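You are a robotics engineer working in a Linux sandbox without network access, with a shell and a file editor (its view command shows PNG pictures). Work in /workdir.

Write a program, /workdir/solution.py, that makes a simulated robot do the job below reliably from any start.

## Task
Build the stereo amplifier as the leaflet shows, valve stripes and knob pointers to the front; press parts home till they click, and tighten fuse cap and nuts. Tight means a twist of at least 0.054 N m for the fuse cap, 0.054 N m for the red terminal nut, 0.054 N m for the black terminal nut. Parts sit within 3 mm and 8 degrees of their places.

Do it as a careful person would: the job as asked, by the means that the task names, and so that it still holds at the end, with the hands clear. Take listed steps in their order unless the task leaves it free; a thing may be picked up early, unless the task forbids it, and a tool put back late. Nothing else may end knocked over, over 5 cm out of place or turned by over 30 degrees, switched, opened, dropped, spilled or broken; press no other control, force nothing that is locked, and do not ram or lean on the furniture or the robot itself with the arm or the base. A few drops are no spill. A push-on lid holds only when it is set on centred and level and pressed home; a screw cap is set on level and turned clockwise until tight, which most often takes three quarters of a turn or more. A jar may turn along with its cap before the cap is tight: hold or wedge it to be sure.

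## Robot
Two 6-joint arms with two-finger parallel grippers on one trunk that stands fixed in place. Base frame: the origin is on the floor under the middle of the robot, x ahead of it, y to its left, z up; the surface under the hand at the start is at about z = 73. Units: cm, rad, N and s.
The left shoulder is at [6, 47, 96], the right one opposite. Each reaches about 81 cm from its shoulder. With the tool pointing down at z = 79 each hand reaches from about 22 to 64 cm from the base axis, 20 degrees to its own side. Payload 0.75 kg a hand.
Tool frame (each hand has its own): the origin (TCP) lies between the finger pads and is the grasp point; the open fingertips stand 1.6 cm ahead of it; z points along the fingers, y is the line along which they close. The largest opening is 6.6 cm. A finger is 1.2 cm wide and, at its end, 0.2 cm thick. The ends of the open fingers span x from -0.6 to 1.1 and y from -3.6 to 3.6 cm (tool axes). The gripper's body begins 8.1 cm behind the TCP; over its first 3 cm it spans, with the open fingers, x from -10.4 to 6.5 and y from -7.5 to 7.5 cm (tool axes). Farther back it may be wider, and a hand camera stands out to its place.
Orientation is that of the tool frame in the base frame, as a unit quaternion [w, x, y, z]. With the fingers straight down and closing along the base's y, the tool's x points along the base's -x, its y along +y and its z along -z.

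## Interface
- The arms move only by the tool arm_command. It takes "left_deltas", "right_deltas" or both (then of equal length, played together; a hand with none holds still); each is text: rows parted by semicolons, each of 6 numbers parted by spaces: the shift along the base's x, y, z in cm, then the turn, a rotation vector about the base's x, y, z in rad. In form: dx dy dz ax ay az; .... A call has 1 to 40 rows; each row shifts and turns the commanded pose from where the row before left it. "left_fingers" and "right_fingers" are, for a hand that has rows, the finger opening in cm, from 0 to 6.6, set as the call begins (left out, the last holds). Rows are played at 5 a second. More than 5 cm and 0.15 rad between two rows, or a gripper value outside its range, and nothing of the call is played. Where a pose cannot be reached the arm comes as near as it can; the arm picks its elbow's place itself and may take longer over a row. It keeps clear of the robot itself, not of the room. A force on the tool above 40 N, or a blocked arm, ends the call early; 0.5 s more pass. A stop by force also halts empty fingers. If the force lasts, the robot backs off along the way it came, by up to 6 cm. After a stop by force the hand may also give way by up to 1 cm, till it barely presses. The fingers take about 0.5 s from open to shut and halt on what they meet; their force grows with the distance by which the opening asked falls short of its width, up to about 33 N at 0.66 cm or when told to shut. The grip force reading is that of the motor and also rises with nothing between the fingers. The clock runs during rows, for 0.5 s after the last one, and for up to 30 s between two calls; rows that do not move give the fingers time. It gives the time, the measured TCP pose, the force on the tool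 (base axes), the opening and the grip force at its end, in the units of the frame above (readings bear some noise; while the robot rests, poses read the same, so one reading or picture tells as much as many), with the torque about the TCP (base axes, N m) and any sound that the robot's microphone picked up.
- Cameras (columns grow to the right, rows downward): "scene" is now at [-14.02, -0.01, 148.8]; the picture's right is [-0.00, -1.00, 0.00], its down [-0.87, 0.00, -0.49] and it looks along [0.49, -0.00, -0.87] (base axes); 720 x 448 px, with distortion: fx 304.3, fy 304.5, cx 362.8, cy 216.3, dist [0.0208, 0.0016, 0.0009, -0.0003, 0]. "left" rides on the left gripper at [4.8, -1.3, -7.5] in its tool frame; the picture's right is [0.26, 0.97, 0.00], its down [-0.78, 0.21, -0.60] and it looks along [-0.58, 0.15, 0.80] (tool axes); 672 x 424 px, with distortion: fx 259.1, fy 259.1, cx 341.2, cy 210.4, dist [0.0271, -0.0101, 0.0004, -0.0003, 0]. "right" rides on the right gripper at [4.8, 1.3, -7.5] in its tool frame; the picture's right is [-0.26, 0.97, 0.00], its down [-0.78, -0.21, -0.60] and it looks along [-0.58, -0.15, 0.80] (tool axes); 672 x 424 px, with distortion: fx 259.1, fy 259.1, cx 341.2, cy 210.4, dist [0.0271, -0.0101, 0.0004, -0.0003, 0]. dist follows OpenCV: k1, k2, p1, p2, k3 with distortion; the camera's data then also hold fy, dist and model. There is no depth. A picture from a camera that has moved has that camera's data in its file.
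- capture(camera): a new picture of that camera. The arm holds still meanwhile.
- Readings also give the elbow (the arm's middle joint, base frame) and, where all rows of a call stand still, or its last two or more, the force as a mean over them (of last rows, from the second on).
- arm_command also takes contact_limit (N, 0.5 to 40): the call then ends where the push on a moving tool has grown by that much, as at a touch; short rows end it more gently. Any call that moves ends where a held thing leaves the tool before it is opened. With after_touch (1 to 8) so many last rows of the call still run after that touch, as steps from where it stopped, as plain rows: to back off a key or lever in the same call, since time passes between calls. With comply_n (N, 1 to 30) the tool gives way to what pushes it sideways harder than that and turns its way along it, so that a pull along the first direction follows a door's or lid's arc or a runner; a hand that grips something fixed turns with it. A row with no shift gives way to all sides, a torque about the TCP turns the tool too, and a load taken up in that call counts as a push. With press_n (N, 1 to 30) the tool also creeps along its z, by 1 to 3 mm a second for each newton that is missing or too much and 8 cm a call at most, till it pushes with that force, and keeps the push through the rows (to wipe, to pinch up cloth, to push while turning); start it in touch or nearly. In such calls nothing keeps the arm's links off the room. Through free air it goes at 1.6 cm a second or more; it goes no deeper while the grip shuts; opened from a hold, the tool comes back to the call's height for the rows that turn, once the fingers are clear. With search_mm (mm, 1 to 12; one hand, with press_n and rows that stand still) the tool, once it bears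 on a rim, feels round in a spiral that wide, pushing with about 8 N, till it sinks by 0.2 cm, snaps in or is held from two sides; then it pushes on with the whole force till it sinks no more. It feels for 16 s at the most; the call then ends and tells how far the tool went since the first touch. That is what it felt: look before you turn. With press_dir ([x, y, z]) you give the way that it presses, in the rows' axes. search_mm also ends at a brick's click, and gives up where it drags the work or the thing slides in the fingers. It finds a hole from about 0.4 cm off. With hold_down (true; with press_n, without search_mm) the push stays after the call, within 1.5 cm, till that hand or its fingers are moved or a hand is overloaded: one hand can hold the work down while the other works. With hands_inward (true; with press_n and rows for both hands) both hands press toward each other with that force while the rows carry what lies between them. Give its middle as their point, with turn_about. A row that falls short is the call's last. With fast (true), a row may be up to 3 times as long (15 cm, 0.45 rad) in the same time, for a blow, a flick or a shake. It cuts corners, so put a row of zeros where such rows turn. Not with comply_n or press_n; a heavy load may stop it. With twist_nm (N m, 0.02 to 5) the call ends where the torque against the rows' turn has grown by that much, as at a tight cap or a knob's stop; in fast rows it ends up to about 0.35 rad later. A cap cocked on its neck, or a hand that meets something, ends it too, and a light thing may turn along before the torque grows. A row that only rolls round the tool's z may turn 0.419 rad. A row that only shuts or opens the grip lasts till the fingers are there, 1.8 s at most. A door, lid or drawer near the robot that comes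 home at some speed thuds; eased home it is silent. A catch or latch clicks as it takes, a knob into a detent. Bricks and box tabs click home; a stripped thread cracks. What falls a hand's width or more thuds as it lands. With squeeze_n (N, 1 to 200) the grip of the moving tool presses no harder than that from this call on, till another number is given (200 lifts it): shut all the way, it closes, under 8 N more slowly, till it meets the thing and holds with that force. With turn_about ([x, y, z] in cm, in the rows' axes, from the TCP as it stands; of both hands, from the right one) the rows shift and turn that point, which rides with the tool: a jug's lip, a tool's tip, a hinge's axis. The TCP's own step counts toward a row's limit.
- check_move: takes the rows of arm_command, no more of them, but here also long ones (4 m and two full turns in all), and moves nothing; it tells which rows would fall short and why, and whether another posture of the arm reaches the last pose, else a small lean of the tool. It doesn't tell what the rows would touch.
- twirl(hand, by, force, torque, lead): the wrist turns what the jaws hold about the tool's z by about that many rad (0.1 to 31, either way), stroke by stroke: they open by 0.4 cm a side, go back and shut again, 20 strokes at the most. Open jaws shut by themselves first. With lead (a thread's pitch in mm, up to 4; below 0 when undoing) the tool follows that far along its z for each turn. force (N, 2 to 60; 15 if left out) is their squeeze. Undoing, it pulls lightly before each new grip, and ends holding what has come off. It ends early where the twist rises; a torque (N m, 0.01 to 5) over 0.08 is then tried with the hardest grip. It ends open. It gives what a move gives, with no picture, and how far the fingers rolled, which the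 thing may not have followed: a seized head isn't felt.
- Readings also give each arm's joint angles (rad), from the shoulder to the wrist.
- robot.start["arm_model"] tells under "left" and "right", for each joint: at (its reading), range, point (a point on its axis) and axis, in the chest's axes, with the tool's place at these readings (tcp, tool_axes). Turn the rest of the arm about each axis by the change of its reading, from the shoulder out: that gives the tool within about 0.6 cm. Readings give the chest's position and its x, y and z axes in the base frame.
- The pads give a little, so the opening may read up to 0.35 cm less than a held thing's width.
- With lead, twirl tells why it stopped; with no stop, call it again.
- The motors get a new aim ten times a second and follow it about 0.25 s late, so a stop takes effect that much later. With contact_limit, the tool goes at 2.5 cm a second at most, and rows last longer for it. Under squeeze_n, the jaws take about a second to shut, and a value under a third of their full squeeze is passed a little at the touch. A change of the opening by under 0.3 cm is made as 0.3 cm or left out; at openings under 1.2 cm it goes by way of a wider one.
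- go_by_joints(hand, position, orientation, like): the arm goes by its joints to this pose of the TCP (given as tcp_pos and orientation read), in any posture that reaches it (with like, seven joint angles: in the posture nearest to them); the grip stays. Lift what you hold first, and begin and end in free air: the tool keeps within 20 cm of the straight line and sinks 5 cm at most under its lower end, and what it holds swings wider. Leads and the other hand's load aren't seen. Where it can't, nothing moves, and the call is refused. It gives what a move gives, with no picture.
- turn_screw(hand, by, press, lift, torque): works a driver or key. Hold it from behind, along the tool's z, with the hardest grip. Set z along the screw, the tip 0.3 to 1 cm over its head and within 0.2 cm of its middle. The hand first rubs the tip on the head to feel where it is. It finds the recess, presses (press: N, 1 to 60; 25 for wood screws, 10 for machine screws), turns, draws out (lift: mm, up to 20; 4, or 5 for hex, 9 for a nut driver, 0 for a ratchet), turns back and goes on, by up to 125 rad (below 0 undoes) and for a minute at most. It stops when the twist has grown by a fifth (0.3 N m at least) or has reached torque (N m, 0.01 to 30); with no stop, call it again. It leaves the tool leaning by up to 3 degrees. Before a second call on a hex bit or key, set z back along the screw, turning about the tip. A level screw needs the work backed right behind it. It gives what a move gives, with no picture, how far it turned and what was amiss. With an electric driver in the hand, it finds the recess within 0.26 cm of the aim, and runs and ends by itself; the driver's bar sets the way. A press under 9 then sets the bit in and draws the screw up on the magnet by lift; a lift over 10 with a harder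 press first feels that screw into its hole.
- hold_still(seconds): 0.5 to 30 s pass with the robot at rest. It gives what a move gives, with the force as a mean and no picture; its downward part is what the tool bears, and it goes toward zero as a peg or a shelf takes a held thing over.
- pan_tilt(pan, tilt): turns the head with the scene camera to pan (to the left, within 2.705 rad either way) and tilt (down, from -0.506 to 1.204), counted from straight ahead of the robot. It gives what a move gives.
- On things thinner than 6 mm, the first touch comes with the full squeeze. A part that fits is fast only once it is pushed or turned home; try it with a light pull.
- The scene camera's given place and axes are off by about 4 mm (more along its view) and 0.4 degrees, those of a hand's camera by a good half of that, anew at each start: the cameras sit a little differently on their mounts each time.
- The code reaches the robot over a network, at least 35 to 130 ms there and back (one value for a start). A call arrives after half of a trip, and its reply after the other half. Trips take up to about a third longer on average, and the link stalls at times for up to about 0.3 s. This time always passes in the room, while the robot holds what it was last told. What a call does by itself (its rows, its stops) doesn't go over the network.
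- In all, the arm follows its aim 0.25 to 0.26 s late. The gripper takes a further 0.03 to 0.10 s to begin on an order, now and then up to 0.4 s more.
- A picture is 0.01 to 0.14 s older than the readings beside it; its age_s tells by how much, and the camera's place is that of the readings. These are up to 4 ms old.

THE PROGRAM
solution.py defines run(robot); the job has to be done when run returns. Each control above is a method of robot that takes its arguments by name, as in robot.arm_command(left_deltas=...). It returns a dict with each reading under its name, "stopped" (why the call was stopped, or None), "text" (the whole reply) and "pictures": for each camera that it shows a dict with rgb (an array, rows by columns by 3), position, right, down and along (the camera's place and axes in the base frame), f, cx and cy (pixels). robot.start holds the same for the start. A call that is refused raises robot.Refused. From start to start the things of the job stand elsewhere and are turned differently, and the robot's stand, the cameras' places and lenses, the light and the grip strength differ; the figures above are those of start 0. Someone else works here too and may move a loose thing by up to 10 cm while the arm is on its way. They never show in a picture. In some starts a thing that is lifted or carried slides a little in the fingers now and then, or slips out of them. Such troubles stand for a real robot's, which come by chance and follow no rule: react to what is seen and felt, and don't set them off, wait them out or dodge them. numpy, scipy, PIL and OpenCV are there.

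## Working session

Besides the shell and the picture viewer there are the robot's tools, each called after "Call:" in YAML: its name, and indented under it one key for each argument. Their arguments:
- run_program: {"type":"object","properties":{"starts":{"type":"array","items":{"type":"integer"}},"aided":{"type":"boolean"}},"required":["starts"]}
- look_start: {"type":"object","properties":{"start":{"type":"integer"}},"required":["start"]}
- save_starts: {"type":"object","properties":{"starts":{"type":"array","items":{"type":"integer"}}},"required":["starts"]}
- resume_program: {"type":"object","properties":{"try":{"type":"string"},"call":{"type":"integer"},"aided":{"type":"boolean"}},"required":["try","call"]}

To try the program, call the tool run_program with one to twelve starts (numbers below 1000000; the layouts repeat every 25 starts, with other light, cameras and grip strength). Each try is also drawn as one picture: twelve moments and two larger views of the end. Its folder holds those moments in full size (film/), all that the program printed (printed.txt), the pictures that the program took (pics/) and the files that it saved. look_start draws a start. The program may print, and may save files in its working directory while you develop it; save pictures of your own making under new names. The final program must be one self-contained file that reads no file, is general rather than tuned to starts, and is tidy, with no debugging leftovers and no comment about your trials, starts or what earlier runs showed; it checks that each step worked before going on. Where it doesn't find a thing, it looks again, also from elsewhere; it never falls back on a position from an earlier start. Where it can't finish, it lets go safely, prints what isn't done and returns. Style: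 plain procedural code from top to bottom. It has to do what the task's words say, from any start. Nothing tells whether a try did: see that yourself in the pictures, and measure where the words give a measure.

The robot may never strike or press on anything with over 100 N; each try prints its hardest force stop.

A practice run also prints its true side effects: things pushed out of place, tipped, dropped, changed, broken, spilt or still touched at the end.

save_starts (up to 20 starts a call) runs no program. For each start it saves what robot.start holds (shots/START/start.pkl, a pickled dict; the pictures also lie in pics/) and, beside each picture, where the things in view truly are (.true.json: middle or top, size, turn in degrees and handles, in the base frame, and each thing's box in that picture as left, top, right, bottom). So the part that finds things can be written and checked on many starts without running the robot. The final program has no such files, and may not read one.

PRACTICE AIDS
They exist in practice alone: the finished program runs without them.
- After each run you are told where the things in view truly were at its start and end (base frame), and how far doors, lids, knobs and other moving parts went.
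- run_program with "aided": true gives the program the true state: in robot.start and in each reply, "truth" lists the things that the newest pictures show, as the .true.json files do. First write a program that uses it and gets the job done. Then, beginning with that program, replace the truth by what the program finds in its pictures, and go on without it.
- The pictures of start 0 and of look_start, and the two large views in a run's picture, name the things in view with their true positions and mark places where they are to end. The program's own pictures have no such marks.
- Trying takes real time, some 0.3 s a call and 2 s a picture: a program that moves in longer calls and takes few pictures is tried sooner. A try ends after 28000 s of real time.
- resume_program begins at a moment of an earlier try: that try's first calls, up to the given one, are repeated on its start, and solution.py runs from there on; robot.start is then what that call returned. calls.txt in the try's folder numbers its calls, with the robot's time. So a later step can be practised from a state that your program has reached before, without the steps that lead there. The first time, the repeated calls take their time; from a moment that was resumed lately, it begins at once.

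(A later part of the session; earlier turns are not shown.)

Call:
run_program:
  starts: [20,21,22,23,24,100,102,105,106,109,115,118]

```text
start 20: the program ran to its end; ended at 2945 s after 1702 calls; force stops 0; side effects: none; picture: runs/037_start20/film.png
truly, at the start (base frame, cm): cartridge fuse middle [55.7, -35.5, 75.6], turned -90.0 degrees; output valve middle [55.7, 39.0, 78.9], turned -115.0 degrees; rectifier valve middle [55.7, 24.0, 79.4], turned -70.0 degrees; output valve middle [55.7, 31.5, 78.9], turned -55.0 degrees; small driver valve middle [56.6, -18.9, 75.0], turned -71.0 degrees; valve shield middle [37.6, -31.3, 75.4], turned -107.0 degrees; smoothing capacitor middle [44.3, 30.0, 75.5], turned -95.0 degrees; output transformer middle [32.7, 40.0, 76.6], turned 59.0 degrees; pointer knob middle [37.7, 33.5, 75.0], turned -50.0 degrees; small driver valve middle [55.7, -29.5, 77.3], turned -120.0 degrees; valve shield middle [42.3, -24.9, 75.4], turned 150.0 degrees; smoothing capacitor middle [43.9, 23.3, 75.5], turned 26.0 degrees; output transformer middle [32.5, -23.5, 76.6], turned 173.0 degrees; pointer knob middle [37.5, 23.5, 75.0], turned -23.0 degrees; red terminal nut middle [36.8, -16.1, 74.8], turned -159.0 degrees; black terminal nut middle [51.8, -42.4, 74.8], turned -5.0 degrees
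truly, at the end (base frame, cm): output valve middle [48.4, 10.6, 84.0], turned -90.0 degrees; rectifier valve middle [48.4, 0.1, 84.5], turned -90.0 degrees; output valve middle [48.4, -10.4, 84.0], turned -90.0 degrees; valve shield middle [45.8, -5.2, 82.4], turned -165.0 degrees; smoothing capacitor middle [55.4, -6.9, 82.1], turned 143.0 degrees; output transformer middle [55.4, 13.4, 82.5], turned 90.0 degrees; pointer knob middle [42.4, 9.9, 80.6], turned -89.0 degrees; valve shield middle [45.8, 5.4, 82.4], turned -174.0 degrees; smoothing capacitor middle [55.4, 7.1, 82.1], turned 68.0 degrees; output transformer middle [55.4, -13.2, 82.5], turned -90.0 degrees; pointer knob middle [42.4, -9.7, 80.6], turned -90.0 degrees; red terminal nut middle [46.6, 15.1, 80.8], turned -99.0 degrees; black terminal nut middle [42.0, 15.1, 80.8], turned 10.0 degrees; fuse cap middle [42.0, 0.1, 81.6], turned -177.0 degrees; pilot lamp jewel middle [44.2, -14.9, 80.4], turned -67.0 degrees
The amplifier is built.

start 21: the program ran to its end; ended at 2319 s after 1234 calls; force stops 1, the hardest at 40 N; side effects: none; picture: runs/037_start21/film.png
truly, at the start (base frame, cm): cartridge fuse middle [65.7, -35.5, 75.6], turned -90.0 degrees; output valve middle [65.7, 39.0, 78.9], turned -115.0 degrees; rectifier valve middle [65.7, 24.0, 79.4], turned -70.0 degrees; output valve middle [65.7, 31.5, 78.9], turned -55.0 degrees; small driver valve middle [65.7, -23.0, 77.3], turned -75.0 degrees; valve shield middle [46.0, -15.3, 75.4], turned -31.0 degrees; smoothing capacitor middle [44.3, 7.2, 75.5], turned -53.0 degrees; output transformer middle [40.7, 16.3, 76.6], turned -167.0 degrees; pointer knob middle [45.9, 34.5, 75.0], turned -165.0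 degrees; small driver valve middle [65.7, -29.5, 77.3], turned -120.0 degrees; valve shield middle [61.3, -26.4, 75.4], turned -38.0 degrees; smoothing capacitor middle [43.9, 1.0, 75.5], turned -61.0 degrees; output transformer middle [42.4, -26.5, 76.6], turned 168.0 degrees; pointer knob middle [47.7, 25.5, 75.0], turned -145.0 degrees; red terminal nut middle [45.4, -19.6, 74.8], turned 68.0 degrees; black terminal nut middle [49.4, -47.5, 73.8], turned -4.0 degrees
truly, at the end (base frame, cm): output valve middle [65.7, 39.0, 78.9], turned -115.0 degrees; rectifier valve middle [65.7, 24.0, 79.4], turned -70.0 degrees; output valve middle [65.7, 31.5, 78.9], turned -55.0 degrees; small driver valve middle [65.7, -23.0, 77.3], turned -75.0 degrees; valve shield middle [46.5, -15.2, 75.4], turned 2.0 degrees; smoothing capacitor middle [44.5, 7.0, 75.5], turned -53.0 degrees; output transformer middle [40.7, 16.3, 76.6], turned -167.0 degrees; pointer knob middle [52.4, 9.8, 80.6], turned -90.0 degrees; small driver valve middle [65.7, -29.5, 77.3], turned -120.0 degrees; valve shield middle [61.5, -26.3, 75.4], turned 5.0 degrees; smoothing capacitor middle [44.0, 0.9, 75.5], turned -61.0 degrees; output transformer middle [42.6, -26.3, 76.6], turned -118.0 degrees; pointer knob middle [52.4, -9.8, 80.6], turned -89.0 degrees; red terminal nut middle [56.6, 15.1, 80.8], turned -132.0 degrees; black terminal nut middle [52.0, 15.0, 80.8], turned 83.0 degrees; fuse cap middle [52.0, 0.0, 81.6], turned -168.0 degrees
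Not done: output transformer, output transformer, smoothing capacitor, smoothing capacitor, small driver valve, small driver valve, valve shield, valve shield, output valve, rectifier valve, output valve

start 22: the program ran to its end; ended at 2600 s after 1357 calls; force stops 2, the hardest at 40 N; side effects: none; picture: runs/037_start22/film.png
truly, at the start (base frame, cm): cartridge fuse middle [65.7, -35.5, 75.6], turned -90.0 degrees; output valve middle [65.7, 39.0, 78.9], turned -115.0 degrees; rectifier valve middle [65.7, 24.0, 79.4], turned -70.0 degrees; output valve middle [65.7, 31.5, 78.9], turned -55.0 degrees; small driver valve middle [65.7, -23.0, 77.3], turned -75.0 degrees; valve shield middle [56.8, -20.9, 75.4], turned -100.0 degrees; smoothing capacitor middle [57.9, 32.1, 75.5], turned 70.0 degrees; output transformer middle [43.1, 14.5, 76.6], turned -9.0 degrees; pointer knob middle [47.7, 33.5, 75.0], turned -50.0 degrees; small driver valve middle [65.7, -29.5, 77.3], turned -120.0 degrees; valve shield middle [52.2, -36.2, 75.4], turned -11.0 degrees; smoothing capacitor middle [45.9, 4.6, 75.5], turned -73.0 degrees; output transformer middle [41.9, -26.5, 76.6], turned 162.0 degrees; pointer knob middle [47.7, 25.5, 75.0], turned -145.0 degrees; red terminal nut middle [52.3, -29.5, 74.8], turned -13.0 degrees; black terminal nut middle [49.1, -40.6, 74.8], turned -127.0 degrees
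truly, at the end (base frame, cm): output valve middle [65.8, 39.0, 78.9], turned -115.0 degrees; rectifier valve middle [65.8, 24.0, 79.4], turned -70.0 degrees; output valve middle [65.8, 31.5, 78.9], turned -55.0 degrees; small driver valve middle [65.8, -23.0, 77.3], turned -75.0 degrees; valve shield middle [56.7, -21.7, 75.4], turned -100.0 degrees; smoothing capacitor middle [57.9, 32.2, 75.5], turned 70.0 degrees; output transformer middle [43.1, 14.6, 76.6], turned -4.0 degrees; pointer knob middle [52.5, 9.8, 80.6], turned -90.0 degrees; small driver valve middle [65.8, -29.5, 77.3], turned -120.0 degrees; valve shield middle [52.3, -36.2, 75.4], turned -9.0 degrees; smoothing capacitor middle [45.9, 4.6, 75.5], turned -73.0 degrees; output transformer middle [44.6, -26.2, 76.6], turned -2.0 degrees; pointer knob middle [52.5, -9.8, 80.6], turned -89.0 degrees; red terminal nut middle [56.7, 15.0, 80.8], turned 45.0 degrees; black terminal nut middle [52.1, 15.0, 80.8], turned -173.0 degrees; fuse cap middle [52.1, 0.0, 81.6], turned -111.0 degrees
Not done: output transformer, output transformer, smoothing capacitor, smoothing capacitor, small driver valve, small driver valve, valve shield, valve shield, output valve, rectifier valve, output valve

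start 23: the program ran to its end; ended at 3151 s after 1792 calls; force stops 0; side effects: none; picture: runs/037_start23/film.png
truly, at the start (base frame, cm): cartridge fuse middle [55.7, -35.5, 75.6], turned -90.0 degrees; output valve middle [55.7, 39.0, 78.9], turned -115.0 degrees; rectifier valve middle [55.7, 24.0, 79.4], turned -70.0 degrees; output valve middle [55.7, 31.5, 78.9], turned -55.0 degrees; small driver valve middle [55.7, -23.0, 77.3], turned -75.0 degrees; valve shield middle [48.3, -24.5, 75.4], turned -8.0 degrees; smoothing capacitor middle [49.8, 26.3, 75.5], turned 13.0 degrees; output transformer middle [32.6, 15.1, 76.6], turned 131.0 degrees; pointer knob middle [37.7, 33.5, 75.0], turned -50.0 degrees; small driver valve middle [55.7, -29.5, 77.3], turned -120.0 degrees; valve shield middle [34.6, -11.7, 75.4], turned 89.0 degrees; smoothing capacitor middle [39.8, 20.7, 75.5], turned -2.0 degrees; output transformer middle [28.8, -23.2, 76.4], turned -180.0 degrees; pointer knob middle [37.7, 25.5, 75.0], turned -145.0 degrees; red terminal nut middle [49.6, -29.3, 74.8], turned 146.0 degrees; black terminal nut middle [58.6, -43.2, 74.8], turned 41.0 degrees
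truly, at the end (base frame, cm): output valve middle [48.4, 10.5, 84.0], turned -89.0 degrees; rectifier valve middle [48.4, 0.0, 84.5], turned -90.0 degrees; output valve middle [48.4, -10.5, 84.0], turned -90.0 degrees; valve shield middle [45.8, 5.3, 82.4], turned -165.0 degrees; smoothing capacitor middle [55.4, -7.0, 82.1], turned 177.0 degrees; output transformer middle [55.4, 13.3, 82.5], turned 90.0 degrees; pointer knob middle [42.4, 9.8, 80.6], turned -90.0 degrees; valve shield middle [45.8, -5.3, 82.4], turned 136.0 degrees; smoothing capacitor middle [55.4, 7.0, 82.1], turned 69.0 degrees; output transformer middle [55.4, -13.3, 82.5], turned -90.0 degrees; pointer knob middle [42.4, -9.8, 80.6], turned -90.0 degrees; red terminal nut middle [46.6, 15.0, 80.8], turned -148.0 degrees; black terminal nut middle [42.0, 15.0, 80.8], turned 113.0 degrees; fuse cap middle [42.0, 0.0, 81.6], turned -163.0 degrees; pilot lamp jewel middle [44.2, -15.0, 80.4], turned 161.0 degrees
The amplifier is built.

start 24: the program ran to its end; ended at 3130 s after 1787 calls; force stops 0; side effects: none; picture: runs/037_start24/film.png
truly, at the start (base frame, cm): cartridge fuse middle [60.7, -35.5, 75.6], turned -90.0 degrees; output valve middle [60.7, 39.0, 78.9], turned -115.0 degrees; rectifier valve middle [60.7, 24.0, 79.4], turned -70.0 degrees; output valve middle [60.7, 31.5, 78.9], turned -55.0 degrees; small driver valve middle [60.7, -23.0, 77.3], turned -75.0 degrees; valve shield middle [43.8, -20.9, 75.4], turned 89.0 degrees; smoothing capacitor middle [39.0, 11.9, 75.5], turned -32.0 degrees; output transformer middle [53.2, 45.6, 76.3], turned 90.0 degrees; pointer knob middle [42.7, 33.5, 75.0], turned -50.0 degrees; small driver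 valve middle [60.7, -29.5, 77.3], turned -120.0 degrees; valve shield middle [39.5, -29.0, 75.4], turned -148.0 degrees; smoothing capacitor middle [50.0, 26.0, 75.5], turned -77.0 degrees; output transformer middle [67.8, -35.9, 76.6], turned 16.0 degrees; pointer knob middle [42.7, 25.5, 75.0], turned -145.0 degrees; red terminal nut middle [47.1, -25.4, 74.8], turned 88.0 degrees; black terminal nut middle [37.0, -37.1, 74.8], turned -58.0 degrees
truly, at the end (base frame, cm): output valve middle [53.4, 10.5, 84.0], turned -91.0 degrees; rectifier valve middle [53.4, 0.0, 84.5], turned -91.0 degrees; output valve middle [53.4, -10.5, 84.0], turned -90.0 degrees; valve shield middle [50.8, 5.3, 82.4], turned -104.0 degrees; smoothing capacitor middle [60.4, -7.0, 82.1], turned 167.0 degrees; output transformer middle [60.3, 13.3, 82.5], turned 90.0 degrees; pointer knob middle [47.4, 9.8, 80.6], turned -91.0 degrees; valve shield middle [50.8, -5.3, 82.4], turned -169.0 degrees; smoothing capacitor middle [60.4, 7.0, 82.1], turned -170.0 degrees; output transformer middle [60.4, -13.3, 82.5], turned -90.0 degrees; pointer knob middle [47.4, -9.8, 80.6], turned -91.0 degrees; red terminal nut middle [51.5, 15.0, 80.8], turned 38.0 degrees; black terminal nut middle [46.9, 15.0, 80.8], turned -145.0 degrees; fuse cap middle [47.0, 0.0, 81.6], turned -165.0 degrees; pilot lamp jewel middle [49.2, -15.0, 80.4], turned -25.0 degrees
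The amplifier is built.

start 100: the program ran to its end; ended at 3079 s after 1785 calls; force stops 0; side effects: none; picture: runs/037_start100/film.png
truly, at the start (base frame, cm): cartridge fuse middle [45.7, -25.5, 75.6], turned -90.0 degrees; output valve middle [45.7, 49.0, 78.9], turned -115.0 degrees; rectifier valve middle [45.7, 34.0, 79.4], turned -70.0 degrees; output valve middle [45.7, 41.5, 78.9], turned -55.0 degrees; small driver valve middle [46.3, -8.9, 75.0], turned -94.0 degrees; valve shield middle [30.7, -9.1, 75.4], turned 85.0 degrees; smoothing capacitor middle [34.8, 33.1, 75.5], turned -105.0 degrees; output transformer middle [31.9, 53.2, 76.6], turned 86.0 degrees; pointer knob middle [27.7, 43.5, 75.0], turned -50.0 degrees; small driver valve middle [45.7, -19.5, 77.3], turned -120.0 degrees; valve shield middle [24.5, -15.9, 75.4], turned -178.0 degrees; smoothing capacitor middle [24.8, 21.7, 75.5], turned 51.0 degrees; output transformer middle [55.9, -29.9, 76.0], turned -7.0 degrees; pointer knob middle [27.7, 35.5, 75.0], turned -145.0 degrees; red terminal nut middle [24.2, -10.8, 74.8], turned -72.0 degrees; fuse cap middle [24.0, -6.5, 75.0], turned 162.0 degrees
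truly, at the end (base frame, cm): output valve middle [38.4, 20.5, 84.0], turned -90.0 degrees; rectifier valve middle [38.4, 10.0, 84.5], turned -91.0 degrees; output valve middle [38.4, -0.5, 84.0], turned -90.0 degrees; valve shield middle [35.8, 15.3, 82.4], turned -85.0 degrees; smoothing capacitor middle [45.4, 3.0, 82.1], turned 171.0 degrees; output transformer middle [45.4, 23.3, 82.5], turned 90.0 degrees; pointer knob middle [32.4, 19.8, 80.6], turned -90.0 degrees; valve shield middle [35.8, 4.7, 82.4], turned 178.0 degrees; smoothing capacitor middle [45.4, 17.0, 82.1], turned 99.0 degrees; output transformer middle [45.4, -3.3, 82.5], turned -90.0 degrees; pointer knob middle [32.4, 0.2, 80.6], turned -90.0 degrees; red terminal nut middle [36.6, 25.0, 80.8], turned -71.0 degrees; black terminal nut middle [32.0, 25.0, 80.8], turned -63.0 degrees; fuse cap middle [32.0, 10.0, 81.6], turned 24.0 degrees; pilot lamp jewel middle [34.2, -5.0, 80.4], turned -61.0 degrees; amplifier chassis middle [39.2, 10.0, 79.8], turned -90.0 degrees
The amplifier is built.

start 102: the program ran to its end; ended at 2957 s after 1667 calls; force stops 0; side effects: none; picture: runs/037_start102/film.png
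truly, at the start (base frame, cm): cartridge fuse middle [55.7, -35.5, 75.6], turned -90.0 degrees; output valve middle [55.7, 39.0, 78.9], turned -115.0 degrees; rectifier valve middle [55.7, 24.0, 79.4], turned -70.0 degrees; output valve middle [55.7, 31.5, 78.9], turned -55.0 degrees; small driver valve middle [55.7, -23.0, 77.3], turned -75.0 degrees; valve shield middle [49.7, -20.2, 75.4], turned 151.0 degrees; smoothing capacitor middle [49.4, 27.3, 75.5], turned -45.0 degrees; output transformer middle [41.4, 42.3, 76.6], turned 82.0 degrees; pointer knob middle [37.7, 33.5, 75.0], turned -50.0 degrees; small driver valve middle [55.7, -29.5, 77.3], turned -120.0 degrees; valve shield middle [36.2, -9.3, 75.4], turned -112.0 degrees; smoothing capacitor middle [49.1, 20.2, 75.5], turned 14.0 degrees; output transformer middle [31.9, -35.2, 76.6], turned 134.0 degrees; pointer knob middle [38.2, 23.7, 75.0], turned 149.0 degrees; red terminal nut middle [37.7, -27.1, 74.8], turned -33.0 degrees; black terminal nut middle [65.4, -37.8, 73.8], turned 100.0 degrees
truly, at the end (base frame, cm): output valve middle [48.3, 10.5, 84.0], turned -90.0 degrees; rectifier valve middle [48.3, 0.0, 84.5], turned -90.0 degrees; output valve middle [48.4, -10.5, 84.0], turned -90.0 degrees; valve shield middle [45.7, 5.3, 82.4], turned 158.0 degrees; smoothing capacitor middle [55.3, 7.0, 82.1], turned 13.0 degrees; output transformer middle [55.3, 13.3, 82.5], turned 90.0 degrees; pointer knob middle [42.4, 9.8, 80.6], turned -90.0 degrees; valve shield middle [45.8, -5.3, 82.4], turned -163.0 degrees; smoothing capacitor middle [55.4, -7.0, 82.1], turned 137.0 degrees; output transformer middle [55.4, -13.3, 82.5], turned -90.0 degrees; pointer knob middle [42.4, -9.8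, 80.6], turned -90.0 degrees; red terminal nut middle [46.5, 15.0, 80.8], turned 63.0 degrees; black terminal nut middle [41.9, 15.0, 80.8], turned 119.0 degrees; fuse cap middle [41.9, 0.0, 81.6], turned 177.0 degrees; pilot lamp jewel middle [44.2, -15.0, 80.4], turned -113.0 degrees
The amplifier is built.

start 105: the program ran to its end; ended at 2759 s after 1555 calls; force stops 0; side effects: none; picture: runs/037_start105/film.png
truly, at the start (base frame, cm): cartridge fuse middle [45.7, -25.5, 75.6], turned -90.0 degrees; output valve middle [45.7, 49.0, 78.9], turned -115.0 degrees; rectifier valve middle [45.7, 34.0, 79.4], turned -70.0 degrees; output valve middle [45.7, 41.5, 78.9], turned -55.0 degrees; small driver valve middle [45.7, -13.0, 77.3], turned -75.0 degrees; valve shield middle [40.9, -24.3, 75.4], turned 48.0 degrees; smoothing capacitor middle [36.7, 39.0, 76.9], turned -90.0 degrees; output transformer middle [23.4, 23.9, 76.6], turned 4.0 degrees; pointer knob middle [27.7, 43.5, 75.0], turned -50.0 degrees; small driver valve middle [45.7, -19.5, 77.3], turned -120.0 degrees; valve shield middle [40.3, -12.5, 75.4], turned -31.0 degrees; smoothing capacitor middle [36.7, 32.5, 76.9], turned -90.0 degrees; output transformer middle [32.1, -36.7, 76.1], turned -90.0 degrees; pointer knob middle [27.7, 35.5, 75.0], turned -145.0 degrees; red terminal nut middle [24.4, -6.5, 74.8], turned 143.0 degrees; black terminal nut middle [42.2, -39.6, 73.8], turned 51.0 degrees
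truly, at the end (base frame, cm): output valve middle [38.4, 20.5, 84.0], turned -90.0 degrees; rectifier valve middle [38.4, 10.0, 84.5], turned -89.0 degrees; output valve middle [38.4, -0.5, 84.0], turned -90.0 degrees; valve shield middle [35.8, 4.7, 82.4], turned -105.0 degrees; smoothing capacitor middle [45.4, 17.0, 82.1], turned 14.0 degrees; output transformer middle [45.4, 23.3, 82.5], turned 90.0 degrees; pointer knob middle [32.4, 19.8, 80.6], turned -90.0 degrees; valve shield middle [35.8, 15.3, 82.4], turned -104.0 degrees; smoothing capacitor middle [45.4, 3.0, 82.1], turned 119.0 degrees; output transformer middle [45.4, -3.3, 82.5], turned -90.0 degrees; pointer knob middle [32.4, 0.2, 80.6], turned -90.0 degrees; red terminal nut middle [36.6, 25.0, 80.8], turned 117.0 degrees; black terminal nut middle [32.0, 25.0, 80.8], turned -68.0 degrees; fuse cap middle [32.0, 10.0, 81.6], turned -121.0 degrees; pilot lamp jewel middle [34.2, -5.0, 80.4], turned -61.0 degrees; amplifier chassis middle [39.2, 10.0, 79.8], turned -90.0 degrees
The amplifier is built.

start 106: the program ran to its end; ended at 2990 s after 1707 calls; force stops 0; side effects: none; picture: runs/037_start106/film.png
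truly, at the start (base frame, cm): cartridge fuse middle [45.7, -25.5, 75.6], turned -90.0 degrees; output valve middle [45.7, 49.0, 78.9], turned -115.0 degrees; rectifier valve middle [45.7, 34.0, 79.4], turned -70.0 degrees; output valve middle [45.7, 41.5, 78.9], turned -55.0 degrees; small driver valve middle [45.7, -13.0, 77.3], turned -75.0 degrees; valve shield middle [40.8, -22.2, 75.4], turned 13.0 degrees; smoothing capacitor middle [39.7, 38.8, 75.5], turned 75.0 degrees; output transformer middle [31.9, 52.6, 76.6], turned 94.0 degrees; pointer knob middle [27.7, 43.5, 75.0], turned -50.0 degrees; small driver valve middle [45.7, -19.5, 77.3], turned -120.0 degrees; valve shield middle [30.8, -12.4, 75.4], turned -19.0 degrees; smoothing capacitor middle [25.2, 26.2, 75.5], turned 8.0 degrees; output transformer middle [48.9, -40.2, 75.6], turned -34.0 degrees; pointer knob middle [27.7, 35.5, 75.0], turned -145.0 degrees; red terminal nut middle [24.4, -2.1, 74.8], turned -14.0 degrees; black terminal nut middle [36.3, -35.6, 73.8], turned -130.0 degrees
truly, at the end (base frame, cm): output valve middle [38.4, 20.5, 84.0], turned -89.0 degrees; rectifier valve middle [38.4, 10.0, 84.5], turned -89.0 degrees; output valve middle [38.4, -0.5, 84.0], turned -90.0 degrees; valve shield middle [35.8, 4.7, 82.4], turned -162.0 degrees; smoothing capacitor middle [45.4, 17.0, 82.1], turned 169.0 degrees; output transformer middle [45.4, 23.3, 82.5], turned 91.0 degrees; pointer knob middle [32.4, 19.8, 80.6], turned -90.0 degrees; valve shield middle [35.8, 15.3, 82.4], turned -65.0 degrees; smoothing capacitor middle [45.4, 3.0, 82.1], turned 144.0 degrees; output transformer middle [45.4, -3.3, 82.5], turned -90.0 degrees; pointer knob middle [32.4, 0.2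, 80.6], turned -90.0 degrees; red terminal nut middle [36.6, 25.0, 80.8], turned 124.0 degrees; black terminal nut middle [32.0, 25.0, 80.8], turned 80.0 degrees; fuse cap middle [32.0, 10.0, 81.6], turned -166.0 degrees; pilot lamp jewel middle [34.2, -5.0, 80.4], turned -87.0 degrees; amplifier chassis middle [39.2, 10.0, 79.8], turned -90.0 degrees
The amplifier is built.

start 109: the program ran to its end; ended at 3170 s after 1720 calls; force stops 0; side effects: none; picture: runs/037_start109/film.png
truly, at the start (base frame, cm): cartridge fuse middle [55.7, -35.5, 75.6], turned -90.0 degrees; output valve middle [55.7, 39.0, 78.9], turned -115.0 degrees; rectifier valve middle [55.7, 24.0, 79.4], turned -70.0 degrees; output valve middle [55.7, 31.5, 78.9], turned -55.0 degrees; small driver valve middle [55.7, -19.0, 75.0], turned -84.0 degrees; valve shield middle [42.2, -22.5, 75.4], turned 93.0 degrees; smoothing capacitor middle [46.7, 29.0, 76.9], turned -90.0 degrees; output transformer middle [46.0, 44.7, 76.5], turned 90.0 degrees; pointer knob middle [41.1, 34.7, 75.0], turned 134.0 degrees; small driver valve middle [55.7, -29.5, 77.3], turned -120.0 degrees; valve shield middle [43.8, -28.8, 75.4], turned 8.0 degrees; smoothing capacitor middle [46.7, 22.5, 76.9], turned -90.0 degrees; output transformer middle [30.9, -29.8, 76.6], turned 174.0 degrees; pointer knob middle [39.4, 23.7, 75.0], turned -41.0 degrees; red terminal nut middle [35.6, -14.5, 74.8], turned 123.0 degrees; black terminal nut middle [59.7, -46.7, 73.8], turned -91.0 degrees
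truly, at the end (base frame, cm): output valve middle [55.8, 39.1, 78.9], turned -115.0 degrees; rectifier valve middle [55.7, 24.0, 79.4], turned -60.0 degrees; output valve middle [66.8, 21.4, 74.5], turned 116.0 degrees; small driver valve middle [55.7, -18.9, 75.0], turned -85.0 degrees; valve shield middle [42.2, -22.5, 75.4], turned 93.0 degrees; smoothing capacitor middle [52.2, 35.0, 76.7], turned 100.0 degrees; output transformer middle [50.0, 28.1, 77.1], turned 10.0 degrees; pointer knob middle [42.5, 9.9, 80.6], turned -90.0 degrees; small driver valve middle [55.7, -29.5, 77.3], turned -120.0 degrees; valve shield middle [43.8, -28.8, 75.4], turned 8.0 degrees; smoothing capacitor middle [51.4, 21.3, 75.5], turned -153.0 degrees; output transformer middle [55.4, -13.3, 82.5], turned -91.0 degrees; pointer knob middle [42.4, -9.7, 80.6], turned -90.0 degrees; red terminal nut middle [46.6, 15.1, 80.8], turned -139.0 degrees; black terminal nut middle [42.0, 15.1, 80.8], turned -96.0 degrees; fuse cap middle [42.0, 0.1, 81.6], turned -162.0 degrees
Not done: output transformer, smoothing capacitor, smoothing capacitor, small driver valve, small driver valve, valve shield, valve shield, output valve, rectifier valve, output valve

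start 115: the program ran to its end; ended at 3038 s after 1749 calls; force stops 0; side effects: none; picture: runs/037_start115/film.png
truly, at the start (base frame, cm): cartridge fuse middle [45.7, -25.5, 75.6], turned -90.0 degrees; output valve middle [45.7, 49.0, 78.9], turned -115.0 degrees; rectifier valve middle [45.7, 34.0, 79.4], turned -70.0 degrees; output valve middle [45.7, 41.5, 78.9], turned -55.0 degrees; small driver valve middle [45.7, -13.0, 77.3], turned -75.0 degrees; valve shield middle [27.9, -10.7, 75.4], turned -91.0 degrees; smoothing capacitor middle [32.6, 41.1, 75.5], turned -88.0 degrees; output transformer middle [34.8, 52.1, 76.9], turned -16.0 degrees; pointer knob middle [26.1, 45.3, 75.0], turned 77.0 degrees; small driver valve middle [45.7, -19.5, 77.3], turned -120.0 degrees; valve shield middle [26.1, -5.1, 75.4], turned -15.0 degrees; smoothing capacitor middle [36.4, 35.6, 75.5], turned 66.0 degrees; output transformer middle [49.3, -37.3, 76.1], turned -83.0 degrees; pointer knob middle [27.7, 35.5, 75.0], turned -145.0 degrees; red terminal nut middle [24.1, -26.0, 74.8], turned -84.0 degrees; black terminal nut middle [23.2, -21.3, 74.8], turned -158.0 degrees
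truly, at the end (base frame, cm): output valve middle [38.4, 20.5, 84.0], turned -90.0 degrees; rectifier valve middle [38.4, 10.0, 84.5], turned -91.0 degrees; output valve middle [38.4, -0.5, 84.0], turned -91.0 degrees; valve shield middle [35.8, 4.7, 82.4], turned 43.0 degrees; smoothing capacitor middle [45.4, 3.0, 82.1], turned 79.0 degrees; output transformer middle [45.4, 23.3, 82.5], turned -90.0 degrees; pointer knob middle [32.5, 19.8, 80.6], turned -90.0 degrees; valve shield middle [35.8, 15.3, 82.4], turned -135.0 degrees; smoothing capacitor middle [45.4, 17.0, 82.1], turned -177.0 degrees; output transformer middle [45.4, -3.3, 82.5], turned -91.0 degrees; pointer knob middle [32.5, 0.2, 80.6], turned -90.0 degrees; red terminal nut middle [36.6, 25.0, 80.8], turned -23.0 degrees; black terminal nut middle [32.0, 25.0, 80.8], turned -119.0 degrees; fuse cap middle [32.0, 10.0, 81.6], turned -77.0 degrees; pilot lamp jewel middle [34.2, -5.0, 80.4], turned -70.0 degrees; amplifier chassis middle [39.2, 10.0, 79.8], turned -90.0 degrees
The amplifier is built.

start 118: the program ran to its end; ended at 2901 s after 1565 calls; force stops 0; side effects: none; picture: runs/037_start118/film.png
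truly, at the start (base frame, cm): cartridge fuse middle [45.7, -25.5, 75.6], turned -90.0 degrees; output valve middle [45.7, 49.0, 78.9], turned -115.0 degrees; rectifier valve middle [45.7, 34.0, 79.4], turned -70.0 degrees; output valve middle [45.7, 41.5, 78.9], turned -55.0 degrees; small driver valve middle [45.7, -13.0, 77.3], turned -75.0 degrees; valve shield middle [25.9, -20.5, 75.4], turned 64.0 degrees; smoothing capacitor middle [36.7, 39.0, 76.9], turned -90.0 degrees; output transformer middle [34.6, 55.4, 76.3], turned 90.0 degrees; pointer knob middle [27.7, 43.5, 75.0], turned -50.0 degrees; small driver valve middle [45.7, -19.5, 77.3], turned -120.0 degrees; valve shield middle [34.5, -21.2, 75.4], turned 48.0 degrees; smoothing capacitor middle [34.1, 32.9, 75.5], turned -47.0 degrees; output transformer middle [27.6, -31.2, 76.6], turned -34.0 degrees; pointer knob middle [27.7, 35.5, 75.0], turned -145.0 degrees; red terminal nut middle [25.7, 8.7, 74.8], turned 114.0 degrees; black terminal nut middle [40.2, -39.5, 73.8], turned -84.0 degrees
truly, at the end (base frame, cm): output valve middle [38.4, 20.5, 84.0], turned -90.0 degrees; rectifier valve middle [38.4, 10.0, 84.5], turned -91.0 degrees; output valve middle [38.4, -0.5, 84.0], turned -89.0 degrees; valve shield middle [35.8, 4.7, 82.4], turned -62.0 degrees; smoothing capacitor middle [45.4, 3.0, 82.1], turned 104.0 degrees; output transformer middle [45.4, 23.3, 82.5], turned -90.0 degrees; pointer knob middle [32.4, 19.8, 80.6], turned -90.0 degrees; valve shield middle [35.8, 15.3, 82.4], turned -136.0 degrees; smoothing capacitor middle [45.4, 17.0, 82.1], turned -166.0 degrees; output transformer middle [45.4, -3.3, 82.5], turned -90.0 degrees; pointer knob middle [32.4, 0.2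, 80.6], turned -90.0 degrees; red terminal nut middle [36.6, 25.0, 80.8], turned 84.0 degrees; black terminal nut middle [32.0, 25.0, 80.8], turned 78.0 degrees; fuse cap middle [32.0, 10.0, 81.6], turned -73.0 degrees; pilot lamp jewel middle [34.2, -5.0, 80.4], turned -75.0 degrees; amplifier chassis middle [39.2, 10.0, 79.8], turned -90.0 degrees
The amplifier is built.
```

```bash
cd /workdir; ls runs/037_start21 | head; ls runs/037_start21/pics | wc -l; sed -n 1,3p runs/037_start21/calls.txt | cut -c1-300; cat dev/L.py | head -70
```

```text
calls.txt
film
film.png
pics
printed.txt
solution.py
418
1 1.1 s pan_tilt
2 1.1 s capture
3 4.5 s arm_command
import glob,pickle,sys,os,time
for _f in sorted(glob.glob('/workdir/src/[0-8]*.py')): exec(compile(open(_f).read(),_f,'exec'))
np.set_printoptions(precision=3,suppress=True,linewidth=170)
def rpose(r,h):
    q=r[h+'_orientation']
    return frame(r[h+'_tcp_pos'],Rotation.from_quat([q[1],q[2],q[3],q[0]]).as_matrix())
def rq(r,h): return np.delete(r[h+'_joint angles'],2)
def cpose(c):
    u,_,v=np.linalg.svd(np.column_stack([c['right'],c['down'],c['along']])); return frame(c['position'],u@v)
def grid(im,x0,y0,sc,step=50):
    im=cv2.resize(im,None,fx=sc,fy=sc,interpolation=cv2.INTER_CUBIC)
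    for x in range(0,800,step):
        u=int((x-x0+.5)*sc); cv2.line(im,(u,0),(u,8),(0,255,255),1); cv2.putText(im,str(x),(u+2,18),0,.4,(0,255,255))
        for y in range(0,500,step): cv2.drawMarker(im,(u,int((y-y0+.5)*sc)),(0,255,255),0,4)
    for y in range(0,500,step):
        v=int((y-y0+.5)*sc); cv2.putText(im,str(y),(2,v+4),0,.4,(0,255,255))
    return im
def fq(r,h):
    q0=rq(r,h);q=q0.copy()
    T,P,A=arm_chain(h,q);J=np.c_[np.cross(A,T[:3,3]-P),A].T;Je=(np.cross(A,P[2]-P)*(np.arange(6)<2)[:,None]).T
    w=1/np.repeat([.004,.0006,.0005,.0005,.004],3)
    b=np.r_[difference(rpose(r,h),T),np.zeros(6),r[h+'_elbow']-P[2]];M=np.vstack([J,np.eye(6),Je])
    d=np.linalg.lstsq(M*w[:,None],b*w,rcond=None)[0]
    return q+d
exec(open('/workdir/dev/old.py').read())
def readlog(d):
    d=glob.glob(f'/workdir/runs/{d}')[0];out=[]
    for name in sorted(glob.glob(d+'/log*.pkl')):
        with open(name,'rb') as f:
            while True:
                try: out.append(pickle.load(f))
                except Exception: break
    return out
def pic(e):
    p=list(e[3]['pictures'].values())[0];return dict(p,rgb=cv2.imdecode(p['rgb'],1))
def tri(pairs):
    A=np.zeros((3,3));b=np.zeros(3)
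    for v,p in pairs:
        d=unit(rays(v,p));M=np.eye(3)-np.outer(d,d);A+=M;b+=M@v['pose'][:3,3]
    return np.linalg.solve(A,b)
def draw(v,points,sc=2,col=(255,0,255),im=None):
    if im is None: im=cv2.resize(v['image'].clip(0,255).astype('uint8')[:,:,::-1],None,fx=sc,fy=sc,interpolation=cv2.INTER_CUBIC)
    for p in project(v,points): cv2.circle(im,tuple(((p+.5)*sc*16-8).astype(int)),12,col,-1,cv2.LINE_AA,4)
    return im
def montage(ims,cols,out='/tmp/m.png'):
    H=max(i.shape[0] for i in ims);W=max(i.shape[1] for i in ims)
    ims=[cv2.copyMakeBorder(np.ascontiguousarray(i),0,H-i.shape[0],0,W-i.shape[1],0) for i in ims]
    cols=min(cols,len(ims))
    while len(ims)%cols: ims.append(ims[0]*0)
    cv2.imwrite(out,np.vstack([np.hstack(ims[i:i+cols]) for i in range(0,len(ims),cols)]))
def restore(d):
    WORLD['bench']=d['bench'];WORLD['parts']=[];WORLD['unseen']=[];WORLD['dice']=np.random.default_rng(0);place_chassis(d.get('chassis',d['bench']));WORLD['surroundings']=surroundings_model()
    for h in SIDE: ARMS[h]=dict({'local error':np.eye(4),'droop':0},load=None,**d['arms'][h])
    WORLD['parts']=[dict(new_part(n,p),hand=h,fitted=f) for n,p,h,f in d['parts']]
    for p in WORLD['parts']:
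        if p['hand']: ARMS[p['hand']]['load']=p
def views_of(run,want=None):
    """{call number: view}; restores the world of the last one"""
    log=readlog(run);out={}
    for a,e in zip(log,log[1:]):
        if e[1]=='v' and (want is None or e[0] in want):
            v=make_view(pic(a));d=e[2];restore(d);h=d['hand']
            v.update(hand=h,pose=camera_slopes(h,ARMS[h]['q'])[0]);mark_robot(v)
            v.update(pose=d['pose'],match=d['match'],state=d,n=e[0],truth=a[3].get('truth'),q=ARMS[h]['q']);out[e[0]]=v
    return out
def crop(v,c,r,size=300,points=None,gain=1,label=None,up=Z):
    """an upright, centred crop of radius r cm round the point c"""
    eye=v['pose'][:3,3];z=unit(c-eye);x=unit(np.cross(z,up));d=np.linalg.norm(c-eye)
    w=dict(pose=frame(eye,np.c_[x,np.cross(z,x),z]),f=np.ones(2)*size/2/r*d,centre=np.ones(2)*(size-1)/2)
    g=np.mgrid[:size,:size].T.astype(float);m=project(v,eye+10*rays(w,g)).astype('f4')
```

View /workdir/runs/037_start21/film.png

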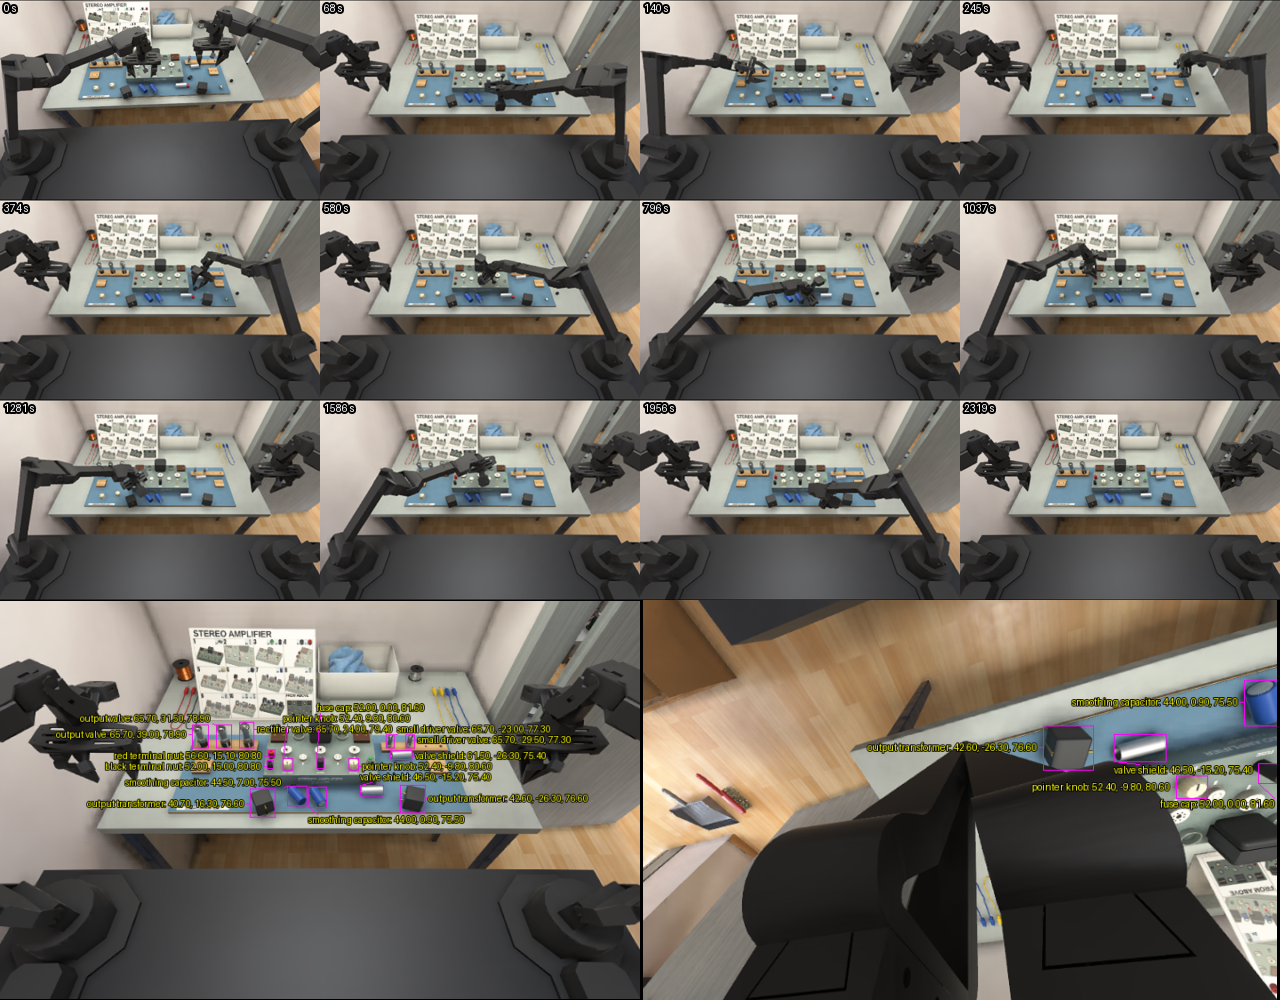

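```bash
cd /workdir && cat dev/mc.py | head -50; cat src/45*.py; sed -n 1,69p src/40*.py
```

```text
"""the planner on single parts at random places"""
from pt import *
rng=np.random.default_rng(int(sys.argv[1]));out=[];t0=time.time()
while time.time()-t0<float(sys.argv[2]):
    s=rng.choice(3);load(s);i=rng.choice([1,3,4,5,6,7,8,9,10,13,14,11,15,0,2]);name,seat=STEPS[i]
    WORLD['parts']=[dict(new_part(n,on_bench(x)),fitted=True) for n,x in STEPS[:i]]
    p=new_part(name,None);g=ground_grid(.5,WORLD['bench'][:3,3],100)
    tilt=rng.choice([0,np.pi/2,np.pi/2,np.pi]) if p['top']<3 and p['foot']>-.1 else np.pi/2
    while True:
        spot=g[rng.integers(g.shape[0]),rng.integers(g.shape[1])];b=apply(inverse(WORLD['bench']),spot)
        if b[2]>-5 or abs(b[1])>47 or b[0]>14 or spot[0]<20: continue
        pose=turned(tilt,Y)@turned(rng.choice(4)*np.pi/2 if p['symmetry']==2 else rng.uniform(0,7),Z)@frame(-p['top']/2*Z)
        p['pose']=frame(spot-height_span(placed(p['model'],pose))[0]*Z,rot(rng.uniform(0,7)*Z))@pose
        pts=apply(p['pose'],body_points(p)[0])
        if room(obstacles(),np.c_[pts,np.full(len(pts),.25*p['radius'])],1).min()>-.02-.25*p['radius']*(tilt!=np.pi/2): break
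    WORLD['parts'].append(p);n=0
    for n in range(6):
        pl=plan_transfer(p,on_bench(seat),obstacles(p))
        if not pl: break
        p['pose']=pl['place']
        if np.linalg.norm((pl['place']-on_bench(seat))[:3,3])<.5: break
    out.append((s,name,round(np.degrees(tilt)),b[0],b[1],n,pl is not None))
pickle.dump(out,open(f'/tmp/mc{sys.argv[1]}.pkl','wb'))
# ---------------------------------------------------------------------------
# The shape of a hand, in its tool frame.
# ---------------------------------------------------------------------------

FINGERTIP = np.array([0.35, 0.0, 1.55])
WIDE_OPEN = 6.6
# Sections of a finger: z, its span along x, and how far out from the tip its two faces lie.
FINGER = np.array([[1.55, -0.12, 0.8, 0.0, 0.12], [-3.3, -2.15, 1.8, 0.5, 2.3], [-4.3, -2.55, 2.65, 0.6, 2.6],
                   [-5.4, -2.9, 2.85, 0.7, 2.75], [-6.1, -2.1, 2.05, 0.75, 2.75], [-8.0, -2.1, 2.05, 0.75, 2.75]])


def hand_balls():
    """Balls that fill a shut hand, and which way each moves as it opens. Those far from the tip are padded."""
    balls = []
    for z, count in ((1.5, 3), (1.05, 3), (0.5, 2), (-0.2, 2), (-1.1, 2), (-2.2, 2), (-3.5, 3), (-5.0, 3), (-7.0, 2)):
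        left, right, inner, outer = (np.interp(-z, -FINGER[:, 0], column) for column in FINGER.T[1:])
        half = (outer - inner) / 2
        balls += [(x, side * (inner + half), z, 1.15 * half, side)
                  for x in np.linspace(left + half, right - half, count) for side in (-1, 1)]
    balls += [(x, y, -9.3, 1.8, 0) for x in (-1.6, 0.9) for y in np.linspace(-6.2, 6.2, 6)]
    balls += [(x, y, z, radius, 0) for y in (-1.4, 1.4) for x, z, radius in (
        (5.15, -8.2, 1.0), (-9.6, -10.3, 0.55), (-10.3, -11.9, 1.0), (-7.8, -11.8, 1.9))]
    balls += [(-5, 0, -12, 1.8, 0), (-1.3, 0, -12.5, 3, 0), (0, 0, -16, 4.3, 0), (0, 0, -20, 3.8, 0)]
    balls = np.array(balls)
    balls[:, 3] += 0.03 * np.linalg.norm(balls[:, :3] - FINGERTIP, axis=1)
    return balls[:, :4], np.outer(balls[:, 4], (0, 0.5, 0, 0))


SHUT_HAND, HAND_SPREAD = hand_balls()
HAND_BODY = SHUT_HAND[HAND_SPREAD[:, 1] == 0]


def moved_balls(poses, balls):
    """Balls carried by a pose, or by each of several poses."""
    points = balls[..., :3] @ np.swapaxes(poses[..., :3, :3], -1, -2) + poses[..., None, :3, 3]
    return np.concatenate([points, np.broadcast_to(balls[..., 3:], points.shape[:-1] + (1,))], -1)


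def finger_pieces(opening):
    """The corners of small blocks that cover both fingers."""
    heights = np.array([1.6, 1.1, 0.6, 0, -0.7, -1.5, -2.4, -3.3, -4.3, -5.4, -6.1, -8])
    left, right, inner, outer = (np.interp(-heights, -FINGER[:, 0], column) for column in FINGER.T[1:])
    across = np.linspace(left - 0.1, right + 0.1, 4)
    return np.array([[(across[i + a, k + b], side * (opening / 2 + y), heights[k + b])
                      for a in (0, 1) for b in (0, 1) for y in (inner[k + b] - 0.08, outer[k + b] + 0.25)]
                     for i in range(3) for k in range(len(heights) - 1) for side in (-1, 1)])
# ---------------------------------------------------------------------------
# The chassis and what stands fixed around it. The origin is on the chassis' top
# plate under the middle valve socket, and its front faces -x.
# ---------------------------------------------------------------------------

PANEL, WHITE, BLACK, HOLE = (150, 165, 155), (245, 240, 230), (62, 62, 66), (15, 12, 10)
RED, BRASS, BROWN, WOOD = (200, 65, 65), (225, 185, 70), (115, 75, 65), (235, 185, 135)
MAT, TABLE, STEEL = (105, 145, 180), (195, 198, 192), (215, 212, 210)
MAT_LEVEL, TABLE_LEVEL = -5.2, -6.2
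MAT_X, MAT_Y = (-18.56, 14.15), (-43.78, 43.78)
TABLE_HEIGHT = 73.0
# The x and z of the front edge of the deck that the arms stand on, in the base frame.
DECK_EDGE = np.array([18.0, 83.1])


def chassis_model():
    solids = [box(0.8, 0, MAT_LEVEL, 0, 19.9, 33.94, PANEL, fillet=0.25, weight=0.1),
              box(6.9, 0, 0, 6.2, 6.0, 6.8, BLACK, weight=0),
              cylinder(-6.4, 0, 0, 1.05, 0.94, BLACK),
              cylinder(-6.4, 0, 1.05, 1.75, 0.57, BRASS),
              cylinder(-6.4, 0, 1.75, 1.76, 0.35, HOLE),
              cylinder(-4.2, -15, 0, 0.75, 1.0, STEEL, weight=0.5),
              cylinder(-4.2, -15, 0.75, 0.76, 0.5, (100, 110, 100))]
    for y in (-10.5, 0, 10.5):
        solids += [cylinder(0, y, 0, 1.45, 1.69, WHITE), box(-2.15, y, 0, 0.01, 0.92, 0.43, WHITE)]
        solids += [cylinder(0.88 * np.cos(a), y + 0.88 * np.sin(a), 1.45, 1.46, 0.13, BLACK, weight=0.5)
                   for a in (np.arange(8) + 0.5) * np.pi / 4]
    for side in (-1, 1):
        solids += [cylinder(-2.6, 5.3 * side, 0.05, 0.92, 1.18, WHITE),
                   cylinder(-2.6, 5.3 * side, 0, 0.05, 1.52, WHITE, weight=0.5),
                   box(-4.55, 5.3 * side, 0, 0.01, 0.92, 0.43, WHITE),
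                   cylinder(-5.93, 9.8 * side, 0.2, 1.56, 0.24, BRASS, weight=0.1),
                   cylinder(-6.0, 9.8 * side, 0, 0.15, 0.55, STEEL, weight=0),
                   cylinder(7, 7 * side, 0, 1.15, 1.79, (190, 188, 185), weight=0.3),
                   cylinder(7, 7 * side, 1.15, 1.16, 1.51, (110, 120, 110), weight=0.3),
                   box(7, 13.3 * side, 0, 1.15, 5.15, 5.15, BROWN)]
        solids += [cylinder(7, 13.3 * side + y, 1.15, 1.16, 0.36, BRASS, weight=0.5) for y in (-1.5, 1.5)]
        solids += [cylinder(x, 16.3 * side, 0, 0.05, 0.25, WHITE, weight=0.1) for x in (-8.5, 10.1)]
    for x, colour in ((-6.4, BLACK), (-1.8, RED)):
        solids += [cylinder(x, 15, 0, 0.7, 0.89, colour), cylinder(x, 15, 0.7, 1.75, 0.23, BRASS, weight=0.5)]
    return joined(solids)


def bench_model():
    middle, depth, width = np.mean(MAT_X), np.ptp(MAT_X), np.ptp(MAT_Y)
    solids = [box(middle, 0, MAT_LEVEL - 0.02, MAT_LEVEL, depth, width, MAT),
              box(middle, 0, TABLE_LEVEL, MAT_LEVEL - 0.02, depth, width, (170, 150, 120), weight=0),
              box(16.3, 0, TABLE_LEVEL - 3, TABLE_LEVEL, 79.6, 124, TABLE, weight=0),
              box(-17.45, 34, MAT_LEVEL, MAT_LEVEL + 0.01, 1.1, 16, WHITE, weight=0),
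              box(7.3, 31.47, MAT_LEVEL, -3.65, 5.0, 20.94, WOOD),
              box(7.3, -31.48, MAT_LEVEL, -4.04, 4.0, 21.96, WOOD)]
    solids += [box(-1.7, 37.5 * side, MAT_LEVEL, -3.9, 5.4, 5.4, WOOD, weight=0.3) for side in (-1, 1)]
    return joined(solids)


def surroundings_model():
    """What the arms keep clear of besides the bench: the leaflet, the wall, the bin, the shelves, their own deck."""
    leaflet = placed(box(0.5, 22.7, 0, 31, 1.5, 44, SHINY), frame((23.6, 0, TABLE_LEVEL), rot(0.365 * Y)))
    room_around = joined([leaflet, box(0, 71.5, -30, 90, 200, 20, SHINY), box(56, 0, -30, 90, 42, 200, SHINY),
                          box(43, -97, -30, 90, 60, 60, SHINY), box(31, 22.7, -30, TABLE_LEVEL + 2, 12, 44, SHINY)])
    feet = [cylinder(*shoulder(hand)[:2], 83, 92, 9.5, SHINY) for hand in SIDE]
    deck = box(DECK_EDGE[0] - 30, 0, 70, DECK_EDGE[1], 60, 122, SHINY)
    return joined([placed(room_around, WORLD["bench"]), deck] + feet)


def unseen_model():
    """The space that parts may take up while it isn't known where they are."""
    return placed(joined([box(4, 0, -30, MAT_LEVEL + 6.3, 58, 122, SHINY), box(7.3, 31.5, -30, 5.6, 5, 20, SHINY),
                          box(0.8, 0, -30, 3.5, 20, 34, SHINY)]), WORLD["bench"])
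```

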